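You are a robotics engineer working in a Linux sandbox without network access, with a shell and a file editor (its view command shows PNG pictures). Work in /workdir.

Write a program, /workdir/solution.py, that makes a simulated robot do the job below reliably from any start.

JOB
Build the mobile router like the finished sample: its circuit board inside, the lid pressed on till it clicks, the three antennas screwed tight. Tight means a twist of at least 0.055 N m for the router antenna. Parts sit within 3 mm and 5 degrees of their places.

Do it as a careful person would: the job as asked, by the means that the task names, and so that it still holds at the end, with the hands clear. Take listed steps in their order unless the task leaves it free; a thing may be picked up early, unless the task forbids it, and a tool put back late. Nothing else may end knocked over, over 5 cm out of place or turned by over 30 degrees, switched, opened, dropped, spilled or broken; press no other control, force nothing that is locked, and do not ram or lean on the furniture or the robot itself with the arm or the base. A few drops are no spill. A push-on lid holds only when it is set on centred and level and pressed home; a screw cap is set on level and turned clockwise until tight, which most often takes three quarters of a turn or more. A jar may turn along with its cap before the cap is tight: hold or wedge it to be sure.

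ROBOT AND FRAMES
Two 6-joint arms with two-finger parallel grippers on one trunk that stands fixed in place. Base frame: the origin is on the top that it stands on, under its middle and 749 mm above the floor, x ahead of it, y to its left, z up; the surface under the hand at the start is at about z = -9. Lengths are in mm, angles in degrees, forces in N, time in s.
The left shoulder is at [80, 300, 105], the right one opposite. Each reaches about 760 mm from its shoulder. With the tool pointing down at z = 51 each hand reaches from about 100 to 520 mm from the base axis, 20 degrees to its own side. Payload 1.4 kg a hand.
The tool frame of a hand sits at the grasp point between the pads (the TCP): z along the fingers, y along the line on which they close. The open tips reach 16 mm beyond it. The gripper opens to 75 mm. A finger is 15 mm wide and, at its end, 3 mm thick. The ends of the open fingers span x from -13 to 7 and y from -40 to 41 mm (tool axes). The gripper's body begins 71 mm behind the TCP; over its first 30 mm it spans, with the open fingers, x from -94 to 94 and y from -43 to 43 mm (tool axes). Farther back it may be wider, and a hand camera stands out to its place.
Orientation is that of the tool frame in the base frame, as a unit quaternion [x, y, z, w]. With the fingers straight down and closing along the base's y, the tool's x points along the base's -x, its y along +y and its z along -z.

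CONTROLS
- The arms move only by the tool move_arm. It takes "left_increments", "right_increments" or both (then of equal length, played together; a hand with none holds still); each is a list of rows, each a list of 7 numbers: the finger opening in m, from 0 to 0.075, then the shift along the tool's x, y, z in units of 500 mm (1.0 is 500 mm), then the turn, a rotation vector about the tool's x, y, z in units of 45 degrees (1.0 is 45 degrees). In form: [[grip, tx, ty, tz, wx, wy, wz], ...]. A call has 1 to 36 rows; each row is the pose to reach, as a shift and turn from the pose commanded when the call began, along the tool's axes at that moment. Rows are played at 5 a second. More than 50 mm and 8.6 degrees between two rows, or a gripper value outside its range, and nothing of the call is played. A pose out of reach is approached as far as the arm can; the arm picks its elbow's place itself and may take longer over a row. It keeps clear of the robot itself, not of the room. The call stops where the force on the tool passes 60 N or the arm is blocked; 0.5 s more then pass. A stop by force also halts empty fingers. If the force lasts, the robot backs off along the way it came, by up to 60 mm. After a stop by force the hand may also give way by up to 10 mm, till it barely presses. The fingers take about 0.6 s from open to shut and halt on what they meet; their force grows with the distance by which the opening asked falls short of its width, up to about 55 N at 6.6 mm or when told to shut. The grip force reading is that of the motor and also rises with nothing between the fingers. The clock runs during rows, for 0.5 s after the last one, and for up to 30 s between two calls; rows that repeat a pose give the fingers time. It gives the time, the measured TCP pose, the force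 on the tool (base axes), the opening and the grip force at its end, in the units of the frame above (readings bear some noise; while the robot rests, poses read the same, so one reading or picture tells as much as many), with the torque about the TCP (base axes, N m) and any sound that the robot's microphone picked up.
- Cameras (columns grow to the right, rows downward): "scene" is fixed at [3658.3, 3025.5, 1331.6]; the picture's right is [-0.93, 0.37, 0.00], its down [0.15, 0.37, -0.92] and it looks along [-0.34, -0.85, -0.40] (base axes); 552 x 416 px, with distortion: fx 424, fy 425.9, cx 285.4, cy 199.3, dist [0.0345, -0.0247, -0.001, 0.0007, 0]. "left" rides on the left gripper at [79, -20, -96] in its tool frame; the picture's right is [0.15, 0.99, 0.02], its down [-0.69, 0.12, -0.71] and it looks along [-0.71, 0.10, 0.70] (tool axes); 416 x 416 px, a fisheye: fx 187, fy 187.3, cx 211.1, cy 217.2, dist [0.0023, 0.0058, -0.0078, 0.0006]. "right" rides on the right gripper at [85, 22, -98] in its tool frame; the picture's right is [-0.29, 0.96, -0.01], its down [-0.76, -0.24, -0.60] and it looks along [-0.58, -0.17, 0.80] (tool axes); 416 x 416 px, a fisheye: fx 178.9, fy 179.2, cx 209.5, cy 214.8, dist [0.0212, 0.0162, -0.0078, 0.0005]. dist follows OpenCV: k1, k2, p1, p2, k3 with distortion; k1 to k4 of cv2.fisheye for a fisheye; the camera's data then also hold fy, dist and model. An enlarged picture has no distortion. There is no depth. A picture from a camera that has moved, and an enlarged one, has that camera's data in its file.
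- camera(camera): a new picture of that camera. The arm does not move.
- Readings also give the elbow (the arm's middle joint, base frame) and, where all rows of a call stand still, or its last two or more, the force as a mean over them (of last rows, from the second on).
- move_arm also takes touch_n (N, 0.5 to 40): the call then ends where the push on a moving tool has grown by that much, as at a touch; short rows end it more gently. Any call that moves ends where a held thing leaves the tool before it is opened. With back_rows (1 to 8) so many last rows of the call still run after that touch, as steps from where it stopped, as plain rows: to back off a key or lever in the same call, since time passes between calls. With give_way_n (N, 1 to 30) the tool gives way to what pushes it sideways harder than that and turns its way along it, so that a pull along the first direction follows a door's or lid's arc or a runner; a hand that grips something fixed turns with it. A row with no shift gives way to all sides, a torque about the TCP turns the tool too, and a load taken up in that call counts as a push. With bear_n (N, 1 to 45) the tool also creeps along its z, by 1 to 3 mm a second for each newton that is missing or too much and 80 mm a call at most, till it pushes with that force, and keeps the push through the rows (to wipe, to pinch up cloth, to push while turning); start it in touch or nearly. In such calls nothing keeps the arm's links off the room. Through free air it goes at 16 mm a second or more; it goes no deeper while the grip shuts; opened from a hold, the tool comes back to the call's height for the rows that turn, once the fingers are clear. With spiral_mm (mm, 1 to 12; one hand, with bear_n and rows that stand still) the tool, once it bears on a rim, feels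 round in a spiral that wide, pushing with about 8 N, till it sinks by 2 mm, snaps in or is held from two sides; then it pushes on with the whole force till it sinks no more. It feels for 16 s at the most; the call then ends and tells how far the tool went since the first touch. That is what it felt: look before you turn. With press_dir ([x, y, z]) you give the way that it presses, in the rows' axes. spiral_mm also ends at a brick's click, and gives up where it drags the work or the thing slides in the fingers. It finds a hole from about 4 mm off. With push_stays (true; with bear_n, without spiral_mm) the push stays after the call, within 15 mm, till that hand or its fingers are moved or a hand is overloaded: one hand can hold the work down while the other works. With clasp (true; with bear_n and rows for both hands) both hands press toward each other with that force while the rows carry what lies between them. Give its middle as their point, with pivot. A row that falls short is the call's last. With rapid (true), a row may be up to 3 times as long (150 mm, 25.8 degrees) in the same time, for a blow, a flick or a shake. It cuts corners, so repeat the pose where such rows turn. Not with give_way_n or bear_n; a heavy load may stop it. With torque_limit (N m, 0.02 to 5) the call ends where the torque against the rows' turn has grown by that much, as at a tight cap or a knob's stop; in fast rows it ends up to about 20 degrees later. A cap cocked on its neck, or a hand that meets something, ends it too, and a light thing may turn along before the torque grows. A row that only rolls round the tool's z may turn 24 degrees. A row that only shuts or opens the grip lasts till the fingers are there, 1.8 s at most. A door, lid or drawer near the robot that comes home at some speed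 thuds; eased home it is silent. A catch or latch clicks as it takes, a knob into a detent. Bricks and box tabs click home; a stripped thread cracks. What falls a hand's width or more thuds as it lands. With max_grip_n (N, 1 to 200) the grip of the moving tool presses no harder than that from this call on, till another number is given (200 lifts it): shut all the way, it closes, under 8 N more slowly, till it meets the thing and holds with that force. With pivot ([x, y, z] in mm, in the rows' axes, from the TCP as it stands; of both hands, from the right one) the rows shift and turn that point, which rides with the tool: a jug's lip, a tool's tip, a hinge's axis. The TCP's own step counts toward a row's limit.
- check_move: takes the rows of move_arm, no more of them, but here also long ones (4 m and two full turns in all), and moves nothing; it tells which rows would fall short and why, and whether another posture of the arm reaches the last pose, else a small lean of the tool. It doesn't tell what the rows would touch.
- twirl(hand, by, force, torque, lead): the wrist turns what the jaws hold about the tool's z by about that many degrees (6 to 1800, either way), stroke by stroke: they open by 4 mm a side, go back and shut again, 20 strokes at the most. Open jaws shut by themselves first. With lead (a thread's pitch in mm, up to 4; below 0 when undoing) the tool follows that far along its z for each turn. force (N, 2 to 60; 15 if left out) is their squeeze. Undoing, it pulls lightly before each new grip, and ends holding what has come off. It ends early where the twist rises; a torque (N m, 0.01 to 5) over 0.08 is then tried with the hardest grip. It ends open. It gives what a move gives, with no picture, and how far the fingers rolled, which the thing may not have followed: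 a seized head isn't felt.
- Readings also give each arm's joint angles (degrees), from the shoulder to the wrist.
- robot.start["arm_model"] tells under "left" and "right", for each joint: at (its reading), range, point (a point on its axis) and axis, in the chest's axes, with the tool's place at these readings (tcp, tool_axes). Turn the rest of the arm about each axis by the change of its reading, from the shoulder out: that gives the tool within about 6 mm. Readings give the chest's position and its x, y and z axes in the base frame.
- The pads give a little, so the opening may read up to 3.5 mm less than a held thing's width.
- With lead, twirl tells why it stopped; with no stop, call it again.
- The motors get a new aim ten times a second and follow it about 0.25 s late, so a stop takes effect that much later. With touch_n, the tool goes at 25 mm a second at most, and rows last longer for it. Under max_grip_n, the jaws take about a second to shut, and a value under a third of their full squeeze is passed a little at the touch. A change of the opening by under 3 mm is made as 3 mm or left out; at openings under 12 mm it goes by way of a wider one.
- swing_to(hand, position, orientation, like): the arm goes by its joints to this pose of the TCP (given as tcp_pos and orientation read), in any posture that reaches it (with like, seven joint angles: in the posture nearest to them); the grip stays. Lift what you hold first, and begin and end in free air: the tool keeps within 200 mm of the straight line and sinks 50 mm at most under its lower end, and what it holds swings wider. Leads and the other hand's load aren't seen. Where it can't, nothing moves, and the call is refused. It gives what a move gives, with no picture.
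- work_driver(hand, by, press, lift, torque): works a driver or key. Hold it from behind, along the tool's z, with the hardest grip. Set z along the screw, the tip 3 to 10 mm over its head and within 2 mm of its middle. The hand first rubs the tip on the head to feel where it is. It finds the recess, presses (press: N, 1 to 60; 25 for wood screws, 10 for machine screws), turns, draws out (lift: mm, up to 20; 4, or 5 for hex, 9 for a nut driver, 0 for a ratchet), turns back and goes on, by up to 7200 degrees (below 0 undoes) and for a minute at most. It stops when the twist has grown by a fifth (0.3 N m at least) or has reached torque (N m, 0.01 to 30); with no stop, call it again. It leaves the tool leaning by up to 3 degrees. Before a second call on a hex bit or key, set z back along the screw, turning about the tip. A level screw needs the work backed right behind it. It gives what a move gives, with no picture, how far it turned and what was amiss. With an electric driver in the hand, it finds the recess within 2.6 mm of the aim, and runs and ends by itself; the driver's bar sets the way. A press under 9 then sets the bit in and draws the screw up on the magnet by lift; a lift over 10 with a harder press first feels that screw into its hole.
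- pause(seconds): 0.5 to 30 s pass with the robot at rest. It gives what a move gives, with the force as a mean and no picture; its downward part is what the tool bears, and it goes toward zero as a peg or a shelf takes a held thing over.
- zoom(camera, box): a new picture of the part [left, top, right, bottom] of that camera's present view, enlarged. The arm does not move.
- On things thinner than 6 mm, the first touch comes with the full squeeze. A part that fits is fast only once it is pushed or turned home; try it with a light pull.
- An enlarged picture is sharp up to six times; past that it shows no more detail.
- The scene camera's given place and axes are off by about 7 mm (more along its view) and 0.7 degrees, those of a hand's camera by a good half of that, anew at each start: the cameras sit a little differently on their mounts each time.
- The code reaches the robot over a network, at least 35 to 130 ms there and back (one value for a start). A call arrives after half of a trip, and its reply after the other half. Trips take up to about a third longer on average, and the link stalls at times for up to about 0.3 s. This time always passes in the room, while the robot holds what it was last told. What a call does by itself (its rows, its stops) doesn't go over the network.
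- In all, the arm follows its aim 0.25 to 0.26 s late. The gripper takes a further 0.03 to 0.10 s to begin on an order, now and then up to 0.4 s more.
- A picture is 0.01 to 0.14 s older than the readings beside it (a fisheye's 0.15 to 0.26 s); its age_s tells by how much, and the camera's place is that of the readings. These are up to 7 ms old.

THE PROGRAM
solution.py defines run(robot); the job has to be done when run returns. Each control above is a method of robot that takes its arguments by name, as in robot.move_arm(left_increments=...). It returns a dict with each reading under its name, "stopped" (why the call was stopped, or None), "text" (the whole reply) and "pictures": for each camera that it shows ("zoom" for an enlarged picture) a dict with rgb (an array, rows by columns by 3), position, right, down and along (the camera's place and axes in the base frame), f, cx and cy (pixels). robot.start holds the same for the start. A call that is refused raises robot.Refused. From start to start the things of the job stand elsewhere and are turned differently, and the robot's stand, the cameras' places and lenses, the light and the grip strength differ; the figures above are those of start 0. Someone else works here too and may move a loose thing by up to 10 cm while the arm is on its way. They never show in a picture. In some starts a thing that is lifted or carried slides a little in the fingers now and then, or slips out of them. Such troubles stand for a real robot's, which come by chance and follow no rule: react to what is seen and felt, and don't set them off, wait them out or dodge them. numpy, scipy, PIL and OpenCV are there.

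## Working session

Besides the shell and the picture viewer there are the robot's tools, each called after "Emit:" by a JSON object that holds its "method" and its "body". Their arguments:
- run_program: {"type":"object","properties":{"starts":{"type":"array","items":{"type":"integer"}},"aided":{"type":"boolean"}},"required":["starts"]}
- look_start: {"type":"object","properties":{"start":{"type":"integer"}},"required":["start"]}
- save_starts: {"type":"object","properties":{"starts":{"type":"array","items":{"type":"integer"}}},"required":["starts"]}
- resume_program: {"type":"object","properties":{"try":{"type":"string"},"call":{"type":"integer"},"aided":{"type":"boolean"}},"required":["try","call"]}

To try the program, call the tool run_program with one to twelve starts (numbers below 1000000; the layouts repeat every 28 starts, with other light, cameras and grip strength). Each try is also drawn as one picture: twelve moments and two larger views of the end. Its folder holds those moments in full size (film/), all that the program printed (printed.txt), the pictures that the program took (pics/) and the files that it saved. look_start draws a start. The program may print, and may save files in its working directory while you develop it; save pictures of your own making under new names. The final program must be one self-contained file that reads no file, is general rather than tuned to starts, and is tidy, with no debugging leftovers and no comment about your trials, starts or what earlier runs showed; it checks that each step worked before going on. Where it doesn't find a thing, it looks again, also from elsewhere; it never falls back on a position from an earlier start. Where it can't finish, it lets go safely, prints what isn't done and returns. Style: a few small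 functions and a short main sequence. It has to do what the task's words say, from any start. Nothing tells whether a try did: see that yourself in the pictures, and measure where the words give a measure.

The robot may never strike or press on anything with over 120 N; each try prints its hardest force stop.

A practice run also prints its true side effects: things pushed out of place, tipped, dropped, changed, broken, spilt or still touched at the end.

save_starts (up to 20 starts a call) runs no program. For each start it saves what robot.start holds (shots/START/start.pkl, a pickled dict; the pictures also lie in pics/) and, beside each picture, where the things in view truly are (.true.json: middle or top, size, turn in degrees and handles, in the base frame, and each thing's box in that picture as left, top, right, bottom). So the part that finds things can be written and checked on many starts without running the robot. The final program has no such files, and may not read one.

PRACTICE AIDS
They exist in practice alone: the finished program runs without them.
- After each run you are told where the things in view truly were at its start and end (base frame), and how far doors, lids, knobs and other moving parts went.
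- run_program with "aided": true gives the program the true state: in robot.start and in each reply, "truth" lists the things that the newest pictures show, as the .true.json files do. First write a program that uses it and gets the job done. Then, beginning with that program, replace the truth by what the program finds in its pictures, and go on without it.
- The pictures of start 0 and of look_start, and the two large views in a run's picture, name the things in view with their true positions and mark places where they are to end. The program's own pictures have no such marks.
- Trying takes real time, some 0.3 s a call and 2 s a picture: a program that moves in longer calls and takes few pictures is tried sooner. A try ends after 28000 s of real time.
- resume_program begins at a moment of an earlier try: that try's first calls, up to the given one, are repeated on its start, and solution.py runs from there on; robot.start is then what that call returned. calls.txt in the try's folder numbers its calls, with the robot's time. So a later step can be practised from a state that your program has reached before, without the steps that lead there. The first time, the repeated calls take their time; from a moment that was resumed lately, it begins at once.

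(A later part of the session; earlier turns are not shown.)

```bash
cd /workdir && wc -l src/*.py && cat src/10_geometry.py src/50_arm.py
```

```text
  140 src/10_geometry.py
  120 src/20_shapes.py
  146 src/30_fitting.py
   57 src/40_belief.py
  186 src/50_arm.py
  183 src/60_bench.py
  129 src/70_moving.py
  178 src/80_handling.py
  117 src/90_job.py
  126 src/92_antennas.py
   85 src/95_main.py
 1467 total
"""Builds the mobile router: board into the shell, lid pressed on, three antennas screwed tight.

Parts are found by fitting outline models to the hand cameras' pictures. The same fits calibrate
the arms, whose readings are off by several degrees. Lengths are in mm, angles in degrees.
"""
import copy
import functools
import itertools
from collections import namedtuple

import cv2
import numpy as np
from numpy.linalg import inv, norm, solve
from scipy.linalg import block_diag
from scipy.spatial import ConvexHull
from scipy.spatial.transform import Rotation


class Trouble(Exception):
    """A step did not work."""


# ---------------------------------------------------------------- poses (4 x 4 matrices)

def pose(rotation=np.eye(3), position=(0, 0, 0)):
    matrix = np.eye(4)
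    matrix[:3, :3], matrix[:3, 3] = rotation, position
    return matrix


def shift(x=0., y=0., z=0.):
    return pose(position=(x, y, z))


def turn(axis, angle):
    i, j = {"x": (1, 2), "y": (2, 0), "z": (0, 1)}[axis]
    matrix, cos, sin = np.eye(4), np.cos(np.radians(angle)), np.sin(np.radians(angle))
    matrix[i, i], matrix[i, j], matrix[j, i], matrix[j, j] = cos, -sin, sin, cos
    return matrix


def from_twist(vector):
    return pose(cv2.Rodrigues(np.radians(np.array(vector[3:], float)))[0], vector[:3])


def twist(matrix):
    """Shift and rotation vector of a pose."""
    return np.r_[matrix[:3, 3], Rotation.from_matrix(matrix[:3, :3]).as_rotvec(degrees=True)]


def apply(matrix, points):
    return np.asarray(points, float) @ matrix[:3, :3].T + matrix[:3, 3]


def unit(vectors):
    return vectors / (norm(vectors, axis=-1, keepdims=True) + 1e-12)


def heading(vector):
    return np.degrees(np.arctan2(vector[1], vector[0]))


def tilt(matrix):
    return np.degrees(np.arccos(np.clip(matrix[2, 2], -1, 1)))


def flat(x, y, z, yaw):
    return shift(x, y, z) @ turn("z", yaw)


def rigid(matrix):
    """A pose without the scale that it may carry."""
    return pose(unit(matrix[:3, :3]), matrix[:3, 3])


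def derivative(function, x, indices=None):
    """Numerical Jacobian; columns other than indices stay zero."""
    base, steps = function(x), np.eye(len(x)) * 1e-3
    columns = np.zeros((len(base), len(x)))
    for i in range(len(x)) if indices is None else indices:
        columns[:, i] = (function(x + steps[i]) - base) / 1e-3
    return columns


DOWN = turn("y", 180)


# ---------------------------------------------------------------- arm kinematics
# Joints: swing, shoulder, elbow, wrist pitch, wrist lean, roll.

SHOULDER = {"left": np.array([60., 300, 105]), "right": np.array([60., -300, 105])}
JOINT_MIN = np.array([-140, -50, 22, -85, -85, -114])
JOINT_MAX = np.array([140, 110, 165, 86, 85, 114])
FRICTION = np.array([.54, 1.02, .94, .65, .68, .6])  # how far a moving joint trails its command
BIAS = np.array([0, -.16, -.12, -.07, 0, 0])
BACKLASH = np.array([.18, .07, .03, .08, .1, .06])
STIFFNESS = np.array([1.45, 1.45, 1.45, .17, .17, .17])  # N m a degree
IDLE_TWIST = .09  # N m that a freely rolling wrist seems to meet
ROW_UNITS = np.array([500, 500, 500, 45, 45, 45])
TIPS = shift(z=16)


def links(side, q):
    """The poses of the upper arm, the forearm's end, the wrist and the tool."""
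    upper = pose(position=SHOULDER[side]) @ turn("z", q[0]) @ shift(20) @ turn("y", q[1])
    fore = upper @ shift(z=264) @ turn("y", q[2]) @ shift(-60, 0, 245)
    wrist = fore @ turn("y", q[3]) @ shift(z=74)
    return upper, fore, wrist, wrist @ turn("x", q[4]) @ turn("z", q[5]) @ shift(44, 0, 166.2)


def forward(side, q):
    return links(side, q)[-1]


def inverse(side, tool):
    wrist = apply(tool, [-44, 0, -166.2]) - SHOULDER[side]
    swing = heading(wrist)
    r = DOWN @ turn("z", -swing) @ tool
    pitch, roll = 180 + heading((r[2, 2], r[0, 2])), heading((r[1, 1], r[1, 0]))
    out, _, up = apply(turn("z", -swing), wrist) - apply(turn("y", pitch), [0, 0, 74]) - [20, 0, 0]
    span, upper, fore = np.hypot(out, up), 264, np.hypot(60, 245)
    cosines = [(span**2 + upper**2 - fore**2) / (2 * upper * span),
               (span**2 - upper**2 - fore**2) / (2 * upper * fore)]
    rise, bend = np.degrees(np.arccos(np.clip(cosines, -1, 1)))
    shoulder, elbow = heading((up, out)) - rise, bend + heading((245, 60))
    return np.array([swing, shoulder, elbow, pitch - shoulder - elbow, -np.degrees(np.arcsin(r[1, 2])), roll])


def friction(start, end):
    return FRICTION * ((end - start) / .15).clip(-1, 1)


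def gravity_load(side, q):
    """Rough torque (N m) that the arm's own weight puts on each joint."""
    upper, fore, wrist = np.radians(np.cumsum(q[1:4]))
    hand = apply(turn("z", -q[0]) @ shift(*-SHOULDER[side]) @ forward(side, q), [-30, 0, -120])
    elbow, forearm = 264 * np.sin(upper), 245 * np.sin(fore) - 60 * np.cos(fore)
    beyond = 1.2 * (hand[0] - 20 - elbow - forearm)
    moments = [0, beyond + 2.2 * forearm + 3.4 * elbow, beyond + 2.2 * forearm, beyond, -1.2 * hand[1] * np.cos(wrist), 0]
    return 9.81e-3 * np.array(moments)


# ---------------------------------------------------------------- one arm

class Arm:
    """Moves a hand to true poses, making up for the joints' offsets, sag, backlash and friction."""

    def __init__(self, robot, side, belief):
        self.robot, self.side, self.belief = robot, side, belief
        self.offsets = belief.add([0] * 6, [2.2] * 6)
        self.sag = belief.add([0, .13, .15, 1, 1, 0], [0, .15, .15, .4, .4, 0])
        self.jitter = belief.add([0] * 6, [.12] * 6)
        self.footing = belief.add([0, 0, 0, 0, -.8, 0], [2, 2, 2, .3, .4, 0])
        self.bracket = belief.add([0] * 6, [3, 3, 3, .35, .35, .35])
        self.lens = robot.start["pictures"][side]
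        axes = Rotation.from_matrix(np.transpose([self.lens[key] for key in ("right", "down", "along")]))
        self.aim = self.motors = self.motors_in(robot.start)
        self.mount = inv(forward(side, self.aim)) @ pose(axes.as_matrix(), self.lens["position"])
        self.grip, self.heard = 75., ""
        self.load = self.hold = None  # what the fingers hold, and its place in the tool frame
        self.read(robot.start)

    def motors_in(self, reply):
        rotation = Rotation.from_quat(reply[self.side + "_orientation"]).as_matrix()
        return inverse(self.side, pose(rotation, reply[self.side + "_tcp_pos"]))

    def read(self, reply):
        motors = self.motors_in(reply)
        self.belief.fade(self.jitter, .9 * np.exp(-norm(motors - self.motors) / 30), .12)
        self.reply, self.motors, self.width = reply, motors, reply[self.side + "_width"]
        self.q = motors - BACKLASH * ((self.aim - motors) / (.7 * FRICTION)).clip(-1, 1)
        self.weight = gravity_load(self.side, self.q)
        self.heard += reply["text"]

    def base(self, x):
        return shift(*SHOULDER[self.side]) @ from_twist(x[self.footing]) @ shift(*-SHOULDER[self.side])

    def tool(self, x=None):
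        x = self.belief.x if x is None else x
        return self.base(x) @ forward(self.side, self.q + x[self.offsets] + x[self.jitter] + x[self.sag] * self.weight)

    def eye(self, x=None):
        """The camera's pose in the tool frame."""
        return self.mount @ from_twist((self.belief.x if x is None else x)[self.bracket])

    def error_at(self, q):
        x = self.belief.x
        return x[self.offsets] + x[self.jitter] + x[self.sag] * gravity_load(self.side, q)

    def joints_for(self, tool):
        q = inverse(self.side, inv(self.base(self.belief.x)) @ tool)
        return q - self.error_at(q - self.belief.x[self.offsets])

    def tool_at(self, q):
        return self.base(self.belief.x) @ forward(self.side, q + self.error_at(q))

    def slack(self, tool):
        """Degrees that the tightest joint has left at this pose; below zero it is out of reach."""
        q = self.joints_for(tool)
        return np.minimum(q - JOINT_MIN, JOINT_MAX - q).min()

    def between(self, start, end, step=1.):
        """Joint angles on the way to end, no farther apart than so many of the longest rows."""
        move = twist(inv(forward(self.side, start)) @ forward(self.side, end))
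        size = max(norm(move[:3]) / 40, norm(move[3:]) / 7, abs(end - start).max() / 6.5)
        return list(np.linspace(start, end, int(size / step) + 2)[1:])

    def play(self, aims, **options):
        """Commands these joint angles in turn."""
        aims = [aim for start, end in zip([self.aim, *aims], aims) for aim in self.between(start, end)]
        for first in range(0, len(aims), 20):
            back, part = inv(forward(self.side, self.aim)), aims[first:first + 20]
            rows = [[self.grip / 1000, *(twist(back @ forward(self.side, aim)) / ROW_UNITS).tolist()] for aim in part]
            reply = self.robot.move_arm(**{self.side + "_increments": rows}, **options)
            self.aim = np.array(part[-1])
            self.read(reply)
            problem = reply["stopped"] or ("out of reach" in reply["text"] and "out of reach")
            if self.load and (self.width < 6 or "left the tool" in reply["text"]):
                problem, self.load = f"the {self.load.name} slipped out", None
            if problem:
                self.aim = self.motors
                raise Trouble(f"the {self.side} arm stopped: {problem}")

    def regain(self):
        """Makes the present pose the commanded one, which a call that fell short leaves unknown."""
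        here = forward(self.side, self.motors)
        reply = self.robot.swing_to(hand=self.side, position=here[:3, 3].tolist(),
                                    orientation=Rotation.from_matrix(here[:3, :3]).as_quat().tolist())
        self.aim = self.motors
        self.read(reply)

    def admits(self, tool):
        """Whether the robot, which keeps clear of itself, lets the hand come down to this pose."""
        q = self.joints_for(tool)
        aim = q + 1.5 * friction(self.joints_for(shift(z=15) @ tool), q)
        row = [self.grip / 1000, *(twist(inv(forward(self.side, self.aim)) @ forward(self.side, aim)) / ROW_UNITS).tolist()]
        return "no clear posture" not in self.robot.check_move(**{self.side + "_increments": [row]})["text"]

    def within_limits(self, q):
        """These joint angles with the tool leaning outward, about its tips, as far as the wrist needs."""
        tool = forward(self.side, q)
        pivot = flat(*(tool @ TIPS)[:3, 3], q[0])
        for lean in range(2, 60, 2):
            if q[3] <= JOINT_MAX[3] and q[2] >= JOINT_MIN[2]:
                break
            q = inverse(self.side, pivot @ turn("y", -lean) @ inv(pivot) @ tool)
        return np.clip(q, JOINT_MIN, JOINT_MAX)

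    def raised(self, q, height):
        """These joint angles with the tool lifted to a height."""
        while (missing := height - forward(self.side, q)[2, 3]) > 3:
            q, last = self.within_limits(inverse(self.side, shift(z=min(missing, 50)) @ forward(self.side, q))), q
            if abs(q - last).max() < .2 or q[1] == JOINT_MIN[1]:
                break
        return q

    def follow(self, path, speed=.8, rest=3):
        """Goes through these joint angles, leading each moving joint by its friction."""
        aims = []
        for start, end in zip([self.q, *path], path):
            aims += [q + BIAS + friction(start, end) for q in self.between(start, end, speed)]
        self.play(aims + aims[-1:] * rest)

    def glide(self, goal, speed=.5):
        """Goes to a pose in a straight line."""
        start = self.tool()
        move = twist(inv(start) @ goal)
        shares = np.linspace(0, 1, int(max(norm(move[:3]) / 10, norm(move[3:]) / 5)) + 2)[1:]
        path = [self.within_limits(self.joints_for(start @ from_twist(move * share))) for share in shares]
        self.follow(path, speed, rest=2)

    def nudge(self, goal, point):
        """One small step that brings a point of the tool nearer to where it would be at the goal."""
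        def miss(q):
            reached, wanted = self.tool_at(q) @ point, goal @ point
            return np.r_[(reached - wanted)[:3, 3], twist(reached @ inv(wanted))[3:]] / [.15, .15, 1.2, .8, .8, .2]
        jacobian = derivative(miss, self.q)
        step = -solve(jacobian.T @ jacobian + np.diag([30, 8, 30, 1, 1, 1]), jacobian.T @ miss(self.q))
        jacobian *= abs(step) > [.15, .2, .2, .05, .05, .12]
        step = -solve(jacobian.T @ jacobian + np.diag([10, 4, 10, 1, 1, 1]), jacobian.T @ miss(self.q))
        way = np.sign(step)
        lead = np.clip((self.aim - BIAS - self.q) * way, FRICTION - .15, FRICTION + .6)
        self.play([self.q + BIAS + .85 * step + way * lead] * 2)

    def dip(self, depth, newtons):
        """Lowers the hand against such a force by the shoulder alone, which hardly strays sideways."""
        reach = norm(self.tool()[:2, 3] - SHOULDER[self.side][:2]) - 20
        rest = self.q + BIAS
        angles = np.linspace(0, np.degrees(depth / reach) + newtons * reach / 1000 / STIFFNESS[1], 9)
        self.play([rest, *(rest + np.eye(6)[1] * (FRICTION[1] + angle) for angle in angles)])

    def bearing(self, q, newtons):
        """The command that makes the finger tips bear straight down with this force."""
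        lever = np.degrees(derivative(lambda angles: (forward(self.side, angles) @ TIPS)[2:3, 3], q)[0])
        return q + BIAS - newtons * lever / 1000 / STIFFNESS

    def wind(self, tools, newtons):
        """Turns clockwise through these poses while bearing down; gives the twist (N m) that it then meets."""
        path = [self.joints_for(tool) for tool in tools]
        aims = [self.bearing(end, newtons) + friction(start, end) for start, end in zip(path, path[1:])]
        self.play(aims + aims[-1:])
        by_lag, by_reading = (self.aim - self.q)[5] * STIFFNESS[5], self.reply[self.side + "_ft_torque"][2]
        return (by_lag + by_reading) / 2 - IDLE_TWIST

    def ramp(self, aim, rows):
        self.play([*np.linspace(self.aim, aim, rows + 1)[1:], aim])

    def relax(self):
        self.ramp(self.q + BIAS, 1)

    def set_grip(self, opening, force=200):
        self.grip = float(opening)
        self.play([self.aim] * 2, max_grip_n=force)

    def picture(self, points=None, margin=0):
        """The whole fisheye view, or an enlarged one of these points of the camera's frame."""
        if points is None:
            picture = self.robot.camera(camera=self.side)["pictures"][self.side]
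        else:
            pixels = project(self.lens, points).clip(20, 396)
            low, high = pixels.min(0) - margin, pixels.max(0) + margin
            half = np.clip((high - low).max() / 2, 32, 140)
            middle = ((low + high) / 2).clip(half, 416 - half)
            corners = [int(value) for value in (*(middle - half), *(middle + half))]
            picture = self.robot.zoom(camera=self.side, box=corners)["pictures"]["zoom"]
        return dict(picture, soft=cv2.GaussianBlur(picture["rgb"].astype("f4"), (0, 0), .7))
```

```bash
cd /workdir && cat src/70_moving.py src/80_handling.py
```

```text
# ---------------------------------------------------------------- keeping clear of things

HAND = joined([space((-97, 10), (-46, 46), (-101, -71), 14), space((58, 96), (-25, 25), (-125, -85), 19),
               space((-79, -9), (-35, 35), (-170, -120), 25)])
WRIST = space((-85, 35), (-38, 38), (-104, 31), 35).edges[:, 0]
FOREARM = space((-30, 30), (-35, 35), (-245, 0), 35).edges[:, 0]
UPPER_ARM = space((-39, 39), (-45, 45), (0, 264)) + space((-50, 50), (-38, 38), (-46, 46))
# Where the robot doesn't let an arm go: round its pole, the arms' feet and the other, parked arm.
GUARDED = {side: joined([rod(0, 0, [(64, -50), (64, 51)], LIGHT, gap=999), space((-14, 14), (-14, 14), (45, 700)),
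                         rod(60, y, [(56, -50), (56, 80)], LIGHT, gap=999), space((-80, 280), (-.84 * y, -2 * y), (-50, 500))]
                        + [space((12, 108), (foot - 120, foot + 120), (-50, 59)) for foot in (y, -y)])
           for side, (_, y, _) in SHOULDER.items()}


def distance(points, hulls):
    return min((points @ planes[:, :3].T + planes[:, 3]).max(1).min() for planes in hulls)


def obstacles(bench, *left_out):
    things = [thing for thing in bench.things if thing.found and thing not in left_out]
    return bench.fixtures.hulls + [planes for thing in things for planes in thing.bulk().moved(thing.place()).hulls]


@functools.cache
def hand_points(opening):
    return np.r_[HAND.edges[:, 0], fingers(opening).edges[::8, 0]]


def gaps(arm, q, opening, hulls, load=np.zeros((0, 3))):
    """How far an arm at these joint angles, with its load's points, keeps from the hulls and from the robot itself."""
    upper, fore, wrist, tool = links(arm.side, q)
    hand = np.r_[apply(tool, hand_points(round(opening))), apply(wrist, WRIST)]
    points = np.r_[hand, apply(fore, FOREARM)]
    outer = distance(apply(arm.tool_at(q) @ inv(tool), np.r_[points, apply(tool, load)]), hulls)
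    return outer, min(distance(points, GUARDED[arm.side].hulls), distance(apply(inv(upper), hand), UPPER_ARM.hulls))


def clearance(bench, arm):
    """A function that tells how far an arm, as it is loaded now, would keep from everything at given joint angles."""
    load = apply(arm.hold @ bench.belief.sized(), arm.load.bulk().edges[::4, 0]) if arm.load else np.zeros((0, 3))
    hulls = obstacles(bench)
    return lambda q: min(gaps(arm, q, max(arm.width, arm.grip), hulls, load))


def travel(bench, arm, goal):
    """Goes to these joint angles by the lowest route that keeps the arm and its load clear."""
    clear, routes = clearance(bench, arm), []
    enough = np.clip(min(clear(arm.q), clear(goal)) - 1, 8, 22)
    middle = (arm.q + goal) / 2
    for height, posture in itertools.product(range(0, 290, 28), (middle[1:4], (-5, 115, 70), (10, 100, 70))):
        over = [arm.raised(q, height) for q in (arm.q, np.r_[middle[0], posture, middle[4:]], goal)]
        gap = min(map(clear, arm.between(over[0], over[1], .8) + arm.between(over[1], over[2], .8)))
        routes.append((gap - height / 100, over))
        if gap > enough:
            break
    else:
        over = max(routes, key=lambda route: route[0])[1]
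    rise, fall = ([arm.raised(q, z) for z in np.arange(*(forward(arm.side, at)[2, 3] for at in (q, top)), 25)[1:]]
                  for q, top in ((arm.q, over[0]), (goal, over[2])))
    path = [arm.q, *rise, *over, *fall[::-1], goal]
    arm.follow([q for last, q in zip(path, path[1:]) if abs(q - last).max() > .01] or [goal])


def park(bench, arm):
    travel(bench, arm, mirrored(arm, (-25, -25, 118, 84, 0, 0)))


def visit(bench, arm, tool):
    """Brings a hand to a pose, or as near as it reaches, with the other arm out of the way."""
    for other in bench.arms:
        if other is not arm and mirrored(other, other.q)[0] > -20:
            park(bench, other)
    travel(bench, arm, arm.within_limits(arm.joints_for(tool)))


def align(arm, goal, point, tolerance, watch=lambda: None):
    """Nudges the hand until a point of the tool is within tolerance sideways; goal() gives the tool's pose."""
    for attempt in range(16):
        watch()
        wanted, reached = goal() @ point, arm.tool() @ point
        off, turned = (reached - wanted)[:3, 3], twist(reached @ inv(wanted))[3:]
        if max(norm(off[:2]) / tolerance, norm(turned * [.35, .35, 1]) / tolerance, abs(off[2]) / 1.5) < 1 + attempt / 10:
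            return
        arm.nudge(goal(), point)


# ---------------------------------------------------------------- searching

VIEWS = [(-8, -8, 84, 84, 0, 0), (32, -14, 96, 84, 0, 0), (62, -8, 90, 84, 0, -25), (65, -25, 110, 84, 0, 0),
         (15, -25, 110, 84, 0, 0)]
MORE_VIEWS = [(0, 0, 72, 84, 0, 0), (-20, -5, 82, 84, 0, 0), (5, 10, 55, 80, 0, 0), (25, 0, 72, 84, 0, -60),
              (45, 10, 55, 84, 0, 0), (50, 0, 75, 84, 0, 70), (55, -8, 90, 84, 0, -80), (40, -30, 110, 84, 0, 0),
              (-20, -25, 115, 84, 0, 0)]


def survey(bench):
    """Calibrates both cameras and arms, and finds the things on the way, without reaching out."""
    for arm in bench.arms:
        arm.follow([arm.q - (0, 10, 0, 0, 0, 0), np.r_[arm.q[0], -14, 96, 84, 0, 0], mirrored(arm, (-5, -25, 118, 84, 0, 0))])
        bench.calibrate_camera(arm)
    shots = []
    for arm in bench.arms:
        for view in VIEWS:
            arm.follow([mirrored(arm, view)])
            shots.append((bench.scan(arm), copy.copy(arm)))
        park(bench, arm)
    bench.find_sign([(picture, rigid(bench.camera(arm))) for picture, arm in shots])


def find_all(bench):
    """Looks for whatever is lost, from one viewpoint after another."""
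    for thing in [thing for thing in bench.things if not bench.carrier(thing)]:
        last_seen = thing.place()[:3, 3]
        views = [(arm, mirrored(arm, view)) for view in VIEWS + MORE_VIEWS for arm in bench.arms]
        views.sort(key=lambda view: norm(apply(view[0].tool_at(view[1]), (-60, 0, 0))[:2] - last_seen[:2]))
        for arm, view in views:
            if not thing.found and clearance(bench, arm)(view) > 10:
                visit(bench, arm, arm.tool_at(view))
                bench.scan(arm)
        if not thing.found:
            raise Trouble(f"the {thing.name} is nowhere to be seen")


def see(bench, arm, thing):
    if not (bench.look(arm, thing) or bench.look(arm, thing, widely=True)):
        thing.found = False
        raise Trouble(f"the {thing.name} is not where it was")


# ---------------------------------------------------------------- grasping and carrying

# grasps: poses of the finger tips on a part, with their merit; clear: how far above those they are free of it
Grip = namedtuple("Grip", "grasps opening widths force clear")
Plan = namedtuple("Plan", "ease arm grasp")


def grasps_at(points, yaws, leans=(0, 12, -12, 25, -25)):
    return [(shift(*point) @ turn("z", yaw) @ DOWN @ turn("y", lean), 1 - abs(lean) / 80 - index / 20)
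            for index, point in enumerate(points) for yaw in yaws for lean in leans]


def across(height):
    """Grasps across the lid or the shell, best where they leave the camera a view past its end."""
    return [grasp for way, yaw in ((1, 0), (-1, 180))
            for grasp in grasps_at([(way * x, 0, height) for x in (-18, 0, 18, -38, 38)], [yaw])]


BOARD_GRIP = Grip(grasps_at([(0, -8, 5.5)], (90, -90, 0, 180)), 42, (22, 28), 35, 17)
LID_GRIP = Grip(across(4), 75, (58, 58), 30, 22)
SHELL_GRIP = Grip(across(2.5), 75, (58, 58), 35, 34)
PRESS = Grip(grasps_at([(0, -3, ANTENNA_SEAT)], (0, 180, 90, -30, 30, 150, 210), (0, 12, -12)), 0, (0, 0), 0, 0)
ANTENNA_GRIP = Grip(grasps_at([(0, 0, 56)], range(0, 360, 30)), 30, (14, 14), 30, 34)
SCREW_GRIP = Grip([], 28, (14, 14), 50, 30)
STRAY_GRIP = Grip(grasps_at([(10, 0, 3.5)], [0], (32, 20)) + grasps_at([(10, 0, 3.5)], [180], (-32, -20)), 30, (14, 14), 30, 18)


def tool_for(place, grasp):
    return rigid(place @ grasp) @ inv(TIPS)


def ease(arm, tool, rise, opening, hulls):
    """How well a hand can work at a pose and up to rise above it: 1 is amply, below 0 not at all."""
    slack = min(arm.slack(tool), arm.slack(shift(z=rise) @ tool)) / 5
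    if slack < 0:
        return slack
    outer, inner = np.min([gaps(arm, arm.joints_for(shift(z=z) @ tool), opening, hulls) for z in (0, rise)], 0)
    return min(1, slack, (outer - 2) / 12, (inner + 8) / 30)


def pick_plans(bench, thing, grip):
    hulls = obstacles(bench, thing)
    plans = [(ease(arm, tool_for(thing.place(), grasp), 15, grip.opening, hulls), merit, arm, grasp)
             for arm in bench.arms if not arm.load for grasp, merit in grip.grasps]
    plans = [Plan(easy * merit, arm, grasp) for easy, merit, arm, grasp in plans
             if easy == 1 or easy > 0 and arm.admits(tool_for(thing.place(), grasp))]
    if not plans:
        raise Trouble(f"no hand can get at the {thing.name}")
    return sorted(plans, key=lambda plan: -plan.ease)


def carry_plan(plans, place, rise, opening, hulls):
    """The one of these ways to pick a part that also serves best to put it at a place."""
    best = Plan(-1, None, None)
    for limit, arm, grasp in plans:
        if limit > best.ease:
            plan = Plan(min(limit, ease(arm, tool_for(place, grasp), rise, opening, hulls)), arm, grasp)
            best = max(best, plan, key=lambda option: option.ease)
    return best


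def take(bench, arm, thing, grasp, grip):
    """Comes down on a thing, watching it all the way, and closes the hand."""
    def goal(height):
        return lambda: shift(z=height) @ tool_for(thing.place(), grasp)
    arm.grip = grip.opening
    visit(bench, arm, goal(grip.clear + 22)())
    see(bench, arm, thing)
    for height, tolerance in ((grip.clear, 2), (0, 1)):
        arm.glide(goal(height)())
        align(arm, goal(height), TIPS, tolerance, lambda: see(bench, arm, thing))
    close_on(bench, arm, grip)


def close_on(bench, arm, grip):
    arm.relax()
    arm.set_grip(0, grip.force)
    if not grip.widths[0] - 5 < arm.width / bench.belief.x[bench.belief.scale] < grip.widths[1] + 3:
        raise Trouble(f"the {arm.side} fingers missed")


def pick(bench, plan, thing, grip):
    arm = plan.arm
    take(bench, arm, thing, plan.grasp, grip)
    arm.load, arm.hold, thing.found = thing, rigid(inv(arm.tool()) @ thing.place()), False
    arm.glide(shift(z=14) @ arm.tool())
    check_hold(bench, arm)


def measure_hold(bench, arm):
    """Measures how the load sits in the fingers, where it may have slid; False if that can't be made out."""
    for spans in ((4, 4, 3, 3, 3, 2), (12, 12, 12, 9, 9, 6)):
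        place, score = bench.measure(arm, arm.load.shape, bench.held(arm), spans, arm.load)
        if score > (.38 if arm.load in (bench.antenna, bench.stray) else .62):
            arm.hold = rigid(inv(arm.tool()) @ place)
            return True
    return False


def check_hold(bench, arm):
    if not measure_hold(bench, arm):
        raise Trouble(f"the {arm.load.name} sits askew in the fingers")


def let_go(arm, opening, rise):
    arm.load = None
    arm.relax()
    arm.set_grip(opening)
    arm.glide(shift(z=rise) @ arm.tool())


def set_down(bench, arm, place):
    """Puts the load on the table."""
    thing = arm.load
    visit(bench, arm, shift(z=14) @ rigid(place) @ inv(arm.hold))
    measure_hold(bench, arm)
    arm.glide(shift(z=-1) @ rigid(place) @ inv(arm.hold), .2)
    thing.assume(arm.tool() @ arm.hold, 3)
    thing.found = True
    let_go(arm, min(75, arm.width + 16), 50)
    see(bench, arm, thing)


@functools.cache
def footprint(length, width):
    return box(0, 0, length, width, 3, 4, LIGHT, gap=12).edges[:, 0]


def room(thing, place, hulls):
    return distance(apply(place, footprint(*thing.face[:2])), hulls)


def free_places(bench, thing):
    """Places on the table with room for a thing, the nearest first."""
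    x, y, yaw = bench.belief.x[thing.state]
    table, hulls = bench.belief.x[bench.belief.table], obstacles(bench, thing)
    grid = np.array(list(itertools.product(range(160, 401, 24), range(-360, 450, 24), range(-180, 180, 30))))
    for ahead, left, turned in grid[np.argsort(norm((grid - (x, y, 0)) * (1, 1, .6), axis=1))]:
        place = flat(ahead, left, table, yaw + turned) @ bench.belief.sized()
        if room(thing, place, hulls) > 22:
            yield place


def best_move(bench, plans, suits):
    """The nearest free place for the router that suits well, else the best one, and how to carry it there."""
    hulls, best = obstacles(bench, bench.router), (0, None, None)
    for count, place in enumerate(free_places(bench, bench.router)):
        worth = suits(place)
        if worth > best[0]:
            plan = carry_plan(plans, place, 15, SHELL_GRIP.opening, hulls)
            best = max(best, (min(worth, 2 * plan.ease / plans[0].ease), place, plan), key=lambda move: move[0])
        if best[0] > .95 - count / 4000:
            break
    return best


def bring_router(bench, suits):
    """Moves the router, if need be, to where suits(place) says that the next step can be done with ease."""
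    router = bench.router

    def shared(place):
        hulls = obstacles(bench, router)
        return min(max(ease(arm, tool_for(place, grasp), 15, SHELL_GRIP.opening, hulls)
                       for grasp, merit in SHELL_GRIP.grasps if merit == 1) for arm in bench.arms)
    for _ in range(3):
        present = suits(router.place())
        if present > .5:
            return
        plans = pick_plans(bench, router, SHELL_GRIP)
        worth, place, plan = best_move(bench, plans, suits)
        if worth < .5 and len({plan.arm for plan in plans}) < 2:
            worth, place, plan = best_move(bench, plans, shared)
        if place is None or worth < present + .15:
            return
        pick(bench, plan, router, SHELL_GRIP)
        set_down(bench, plan.arm, place)
```

```bash
cd /workdir && cat src/90_job.py src/92_antennas.py src/95_main.py
```

```text
# ---------------------------------------------------------------- putting parts onto the studs

def over(arm, tool, point, height):
    """The pose, so high above this one, from which a dip of the shoulder brings a point of the tool home."""
    out = (tool @ point)[:3, 3] - SHOULDER[arm.side]
    return shift(*unit(out[:2]) * height * -out[2] / (norm(out[:2]) - 20), height) @ tool


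def vantage(bench, arm, tool):
    """A pose beside this one from which the camera sees the router past the load."""
    hulls, blockers, router = obstacles(bench), joined(bench.hand(arm)).hulls, bench.router

    def worth(aside):
        camera = aside @ tool @ arm.eye() @ bench.belief.sized()
        share = Outline(arm.lens, router.shape, inv(camera) @ router.place(), blockers).share
        return min(share, .85) - norm(aside[:3, 3]) / 500 + min(0, ease(arm, aside @ tool, 0, arm.width, hulls) - .3)
    asides = [shift(*turn("z", angle)[:2, 0] * far) for angle in range(0, 360, 30) for far in (30, 55, 80)]
    clear = clearance(bench, arm)
    return max([pose()] + [aside for aside in asides if clear(arm.joints_for(aside @ tool)) > 6], key=worth) @ tool


def lower_onto_studs(bench, arm, spot, seat, mouth):
    """Threads the load onto the studs, at a spot on the router and down to the height of its seat.

    The mouth is the point of the part that the middle stud, or the only one, enters.
    """
    router, entry = bench.router, STUD_TOP - mouth[2]

    def tool_at(height):
        return rigid(router.place() @ spot @ shift(z=height)) @ inv(arm.hold)

    def above(height):
        return ((arm.tool() - tool_at(height)) @ arm.hold @ shift(*mouth))[2, 3]

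    def watch():
        return arm.load is bench.lid or bench.look(arm, router)
    visit(bench, arm, vantage(bench, arm, tool_at(STUD_TOP + 22)))
    for aside in ((0, 0), (0, 0), (1.1, 0), (-1.1, 0), (0, 1.1), (0, -1.1)):
        check_hold(bench, arm)
        arm.glide(vantage(bench, arm, tool_at(STUD_TOP + 12)))
        see(bench, arm, router)
        arm.glide(tool_at(STUD_TOP + 10))
        check_hold(bench, arm)
        point = arm.hold @ shift(*mouth)
        align(arm, lambda: tool_at(STUD_TOP + 10), point, 2.5, watch)
        arm.glide(over(arm, tool_at(entry), point, 4.5), .2)
        align(arm, lambda: over(arm, tool_at(entry) @ shift(*aside), point, 3.5), point, .5, watch)
        arm.dip(above(entry - 4.5), 4)
        bench.belief.loosen(router.state, 2)
        measure_hold(bench, arm)
        if above(entry) < -3.3:
            return arm.glide(tool_at(seat - 2), .15)
        arm.glide(tool_at(STUD_TOP + 12), .3)
    raise Trouble(f"the {arm.load.name} does not go onto the studs")


def put_on(bench, part, grip, seat, mouth):
    """Picks a part up and lays it on the router, which is first brought within reach; gives the arm that did it."""
    router = bench.router

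    def planner():
        plans, hulls = pick_plans(bench, part, grip), obstacles(bench, router, part)
        plans = [plan._replace(ease=plan.ease / plans[0].ease) for plan in plans]
        return lambda place: carry_plan(plans, place @ shift(z=seat), 45, grip.opening, hulls)
    plan_for = planner()
    bring_router(bench, lambda place: plan_for(place).ease)
    plan = planner()(router.place())
    if plan.ease < 0:
        raise Trouble(f"no hand can bring the {part.name} to the shell")
    pick(bench, plan, part, grip)
    lower_onto_studs(bench, plan.arm, pose(), seat, mouth)
    bench.things.remove(part)
    let_go(plan.arm, grip.opening, 50)
    return plan.arm


# ---------------------------------------------------------------- the board and the lid

def insert_board(bench):
    router = bench.router
    arm = put_on(bench, bench.board, BOARD_GRIP, BOARD_SEAT, (0, 14, 0))
    bench.look(arm, router)
    place, _ = bench.measure(arm, BOARD, router.place() @ shift(z=BOARD_SEAT), (2, 2, 0, 0, 0, 1), bench.board)
    router.shape += BOARD.moved(inv(router.place()) @ place)


def lay_lid_on(bench):
    for arm in bench.arms:
        arm.heard = ""
    put_on(bench, bench.lid, LID_GRIP, LID_SEAT + 1.5, (0, 14, 16))
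    bench.router.shape, bench.router.face = PINS + LID.moved(shift(z=LID_SEAT)), (124, 58, 26, LIGHT)


def press_lid(bench):
    """Presses on the lid's middle with shut fingers, harder and harder until it is heard to click."""
    router = bench.router
    _, arm, grasp = pick_plans(bench, router, PRESS)[0]

    def goal(height):
        return shift(z=height) @ tool_for(router.place(), grasp)
    arm.grip = 0
    visit(bench, arm, goal(30))
    arm.glide(goal(7))
    align(arm, lambda: goal(7), TIPS, 2, lambda: see(bench, arm, router))
    arm.glide(goal(0), .2)
    touching = arm.q
    for newtons in range(12, 76, 6):
        if bench.clicked() or arm.reply[arm.side + "_force"][2] > 49:
            break
        arm.ramp(arm.bearing(touching, newtons), 2)
    arm.ramp(touching, 5)
    arm.glide(goal(40))
    bench.belief.loosen(router.state, 2)
    if not bench.clicked():
        raise Trouble("the lid has not clicked")


# ---------------------------------------------------------------- the antennas

TIGHT = .055  # N m


def twirl_grasp(stud, angle):
    return shift(*stud, ANTENNA_SEAT + 61) @ turn("z", angle) @ DOWN


def longest_stroke(arm, place, stud):
    """The longest clockwise run of angles at which an arm can hold the antenna on a stud."""
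    tools = [tool_for(place, twirl_grasp(stud, angle)) for angle in range(0, -360, -5)]
    reached = "".join("+" if arm.slack(tool) > 3 else " " for tool in tools) * 2
    stretch = max(reached.split(" "), key=len)
    return -5 * (reached.index(stretch) + np.arange(len(stretch)))


def make_room_to_screw(bench):
    """Brings the router to where the arm nearer to the holder has its whole roll over every stud."""
    arm = min(bench.arms, key=lambda arm: norm(bench.holder.place()[:3, 3] - SHOULDER[arm.side]))
    hulls = obstacles(bench, bench.router)

    def suits(place):
        outward = heading(place[:3, 3] - SHOULDER[arm.side]) - heading(place[:, 0])
        tools = [tool_for(place, twirl_grasp(stud, outward + roll)) for stud in STUDS[::2] for roll in (-85, 0, 85)]
        return min(room(bench.router, place, hulls) / 40, *(ease(arm, tool, 12, 30, hulls) for tool in tools))
    bring_router(bench, suits)


def pull_antenna(bench, arm):
    """Draws the antenna that is easiest to get at out of the holder."""
    holder, options = bench.holder, []
    for socket in bench.sockets:
        rest = HOLDER + antennas(set(bench.sockets) - {socket}, SOCKET_SEAT)
        hulls, seat = obstacles(bench, holder) + rest.moved(holder.place()).hulls, shift(*socket, SOCKET_SEAT)
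        for grasp, merit in ANTENNA_GRIP.grasps:
            tool = tool_for(holder.place() @ seat, grasp)
            worth = merit * ease(arm, tool, 45, ANTENNA_GRIP.opening, hulls) - abs(arm.joints_for(tool)[5]) / 1000
            options.append((worth, socket, seat, grasp, rest))
    _, socket, seat, grasp, rest = max(options, key=lambda option: option[0])
    take(bench, arm, holder, seat @ grasp, ANTENNA_GRIP)
    bench.sockets.remove(socket)
    holder.shape = rest
    arm.load, arm.hold = bench.antenna, rigid(inv(arm.tool()) @ holder.place() @ seat)
    arm.glide(shift(z=32) @ arm.tool(), .2)
    bench.belief.loosen(holder.state, 2)


def pick_up_stray(bench):
    plan = pick_plans(bench, bench.stray, STRAY_GRIP)[0]
    pick(bench, plan, bench.stray, STRAY_GRIP)
    bench.things.remove(bench.stray)
    plan.arm.load, plan.arm.hold = bench.antenna, rigid(plan.arm.hold @ bench.belief.sized() @ LYING)


def set_antenna(bench):
    """Stands the next antenna on the next stud."""
    router = bench.router
    if bench.stray in bench.things:
        pick_up_stray(bench)
    elif not bench.carrier(bench.antenna):
        pull_antenna(bench, min(bench.arms, key=lambda arm: norm(bench.holder.place()[:3, 3] - SHOULDER[arm.side])))
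    arm, hulls = bench.carrier(bench.antenna), obstacles(bench)
    free = [stud for stud in STUDS if stud not in bench.studs]
    stud = min(free, key=lambda stud: norm(apply(router.place(), (*stud, 0)) - SHOULDER[arm.side]))

    def worth(spot):
        tool = rigid(router.place() @ spot @ shift(z=ANTENNA_SEAT)) @ inv(arm.hold)
        return ease(arm, tool, 30, ANTENNA_GRIP.opening, hulls) - abs(arm.joints_for(tool)[5]) / 1000
    spot = max((flat(*stud, 0, angle) for angle in range(0, 360, 15)), key=worth)
    lower_onto_studs(bench, arm, spot, ANTENNA_SEAT + 2.5, (0, 0, 0))
    bench.studs.append(stud)
    router.shape += antennas([stud], ANTENNA_SEAT)
    let_go(arm, ANTENNA_GRIP.opening, 36)


def stroke(bench, arm, stud, angles):
    """Turns the gripped antenna through these angles, or until it is tight; gives how far it went.

    The hand bears down meanwhile, so that the router stays put up to well over the twist that is asked.
    """
    place = bench.router.place()
    offset = shift(*(inv(tool_for(place, twirl_grasp(stud, angles[0]))) @ arm.tool())[:3, 3] * [1, 0, 1])
    angle, newtons, twists = angles[0], 16, [0, 1.5 * TIGHT]
    while angle - 12 >= angles[-1] and min(twists[-2:]) < 2 * TIGHT:
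        steps = np.linspace(angle, angle - 4, 2) if twists[-1] > TIGHT else np.linspace(angle, angle - 14, 4)
        twists.append(arm.wind([tool_for(place, twirl_grasp(stud, step)) @ offset for step in steps], newtons))
        angle, newtons = steps[-1], min(newtons + 5, 16 if twists[-1] > 2 * TIGHT else 21) if twists[-1] > TIGHT else 11
    return angles[0] - angle


def follow_router(bench, arm, stud):
    """Finds the router again after a stroke, which may have turned it about the stud."""
    before = bench.router.place()
    for angle in (-4, -18, -32):
        bench.router.assume(before @ shift(*stud) @ turn("z", angle) @ inv(shift(*stud)), 4)
        if bench.look(arm, bench.router):
            return
    see(bench, arm, bench.router)


def tighten(bench):
    """Screws the newest antenna down, stroke by stroke, until a fresh grip finds it tight from the outset."""
    router, stud = bench.router, bench.studs[-1]
    arm = max(bench.arms, key=lambda arm: min(len(longest_stroke(arm, router.place(), stud)), 36))
    angles = longest_stroke(arm, router.place(), stud)
    if len(angles) < 10:
        raise Trouble("no hand can turn the antenna where it stands")
    take(bench, arm, router, twirl_grasp(stud, angles[0]), SCREW_GRIP)
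    for _ in range(450 // len(angles)):
        before, turned = router.place(), stroke(bench, arm, stud, angles)
        arm.relax()
        arm.set_grip(SCREW_GRIP.opening)
        follow_router(bench, arm, stud)
        if turned < 25:
            arm.glide(shift(z=40) @ arm.tool())
            return
        way_back = [tool_for(before, twirl_grasp(stud, angle)) for angle in angles[int(turned / 5) - 1:0:-1]]
        angles = longest_stroke(arm, router.place(), stud)
        grasp = twirl_grasp(stud, angles[0])
        arm.follow([arm.joints_for(tool) for tool in (*way_back, tool_for(router.place(), grasp))])
        align(arm, lambda: tool_for(router.place(), grasp), TIPS, 1.5, lambda: see(bench, arm, router))
        close_on(bench, arm, SCREW_GRIP)
    raise Trouble("the antenna turns without getting tight")


# ---------------------------------------------------------------- when a step goes wrong

def put_aside(bench, arm):
    """Sets the load down at the nearest free place."""
    thing, hulls = arm.load, obstacles(bench)
    thing.assume(arm.tool() @ arm.hold, 3)
    places = (place for place in free_places(bench, thing) if ease(arm, rigid(place) @ inv(arm.hold), 30, 75, hulls) > .5)
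    set_down(bench, arm, next(places, thing.place()))


def stands_at(bench, thing, place):
    """Whether an antenna stands at this place on a thing."""
    point = apply(thing.place(), place)
    arm = min(bench.arms, key=lambda arm: norm(point - SHOULDER[arm.side]))
    visit(bench, arm, flat(*point[:2], 170, heading(point - SHOULDER[arm.side])) @ DOWN @ shift(x=-30))
    see(bench, arm, thing)
    return bench.measure(arm, ANTENNA, thing.place() @ shift(*place), (1, 1, 1, 1, 1, 0), bench.antenna)[1] > .45


def trace_antenna(bench):
    """Finds out where an antenna has got to: back into the holder, onto a stud or onto the table."""
    for thing, places, taken, seat in ((bench.holder, SOCKETS, bench.sockets, SOCKET_SEAT),
                                       (bench.router, STUDS, bench.studs, ANTENNA_SEAT)):
        for place in places:
            if place not in taken and stands_at(bench, thing, (*place, seat)):
                taken.append(place)
                thing.shape += antennas([place], seat)
                return
    bench.stray.assume(bench.holder.place(), 50)
    bench.things.append(bench.stray)


def recover(bench):
    """Gets the hands clear, finds what has moved or fallen, and puts down what is better gripped anew."""
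    for arm in bench.arms:
        if not arm.load:
            arm.set_grip(min(75, arm.width + 16 * (arm.grip == 0)))
        arm.follow([arm.raised(arm.q, height) for height in range(20, 181, 20)])
        arm.regain()
        bench.scan(arm)
    find_all(bench)
    for arm in bench.arms:
        if arm.load in bench.things:
            put_aside(bench, arm)
    if len(bench.sockets + bench.studs) < 3 and not bench.carrier(bench.antenna) and bench.stray not in bench.things:
        trace_antenna(bench)


def attempt(robot, bench, step):
    """Does a step, recovering and trying again if need be; tells whether it worked."""
    for count in range(6):
        try:
            if count:
                recover(bench)
            find_all(bench)
            step(bench)
            return True
        except (Trouble, robot.Refused) as problem:
            print(f"{step.__name__}: {problem}")
    return False


def withdraw(robot, bench):
    for arm in bench.arms:
        try:
            if arm.load:
                put_aside(bench, arm)
            let_go(arm, min(75, arm.width + 16), 10)
            park(bench, arm)
        except (Trouble, robot.Refused) as problem:
            print(f"withdraw: {problem}")


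# ---------------------------------------------------------------- the job

def run(robot):
    bench = Bench(robot)
    survey(bench)
    steps = [insert_board, lay_lid_on, press_lid, make_room_to_screw] + [set_antenna, tighten] * 3
    while steps and attempt(robot, bench, steps[0]):
        steps.pop(0)
    withdraw(robot, bench)
    print("Not done: " + ", ".join(step.__name__ for step in steps) if steps else "The router is built.")
```

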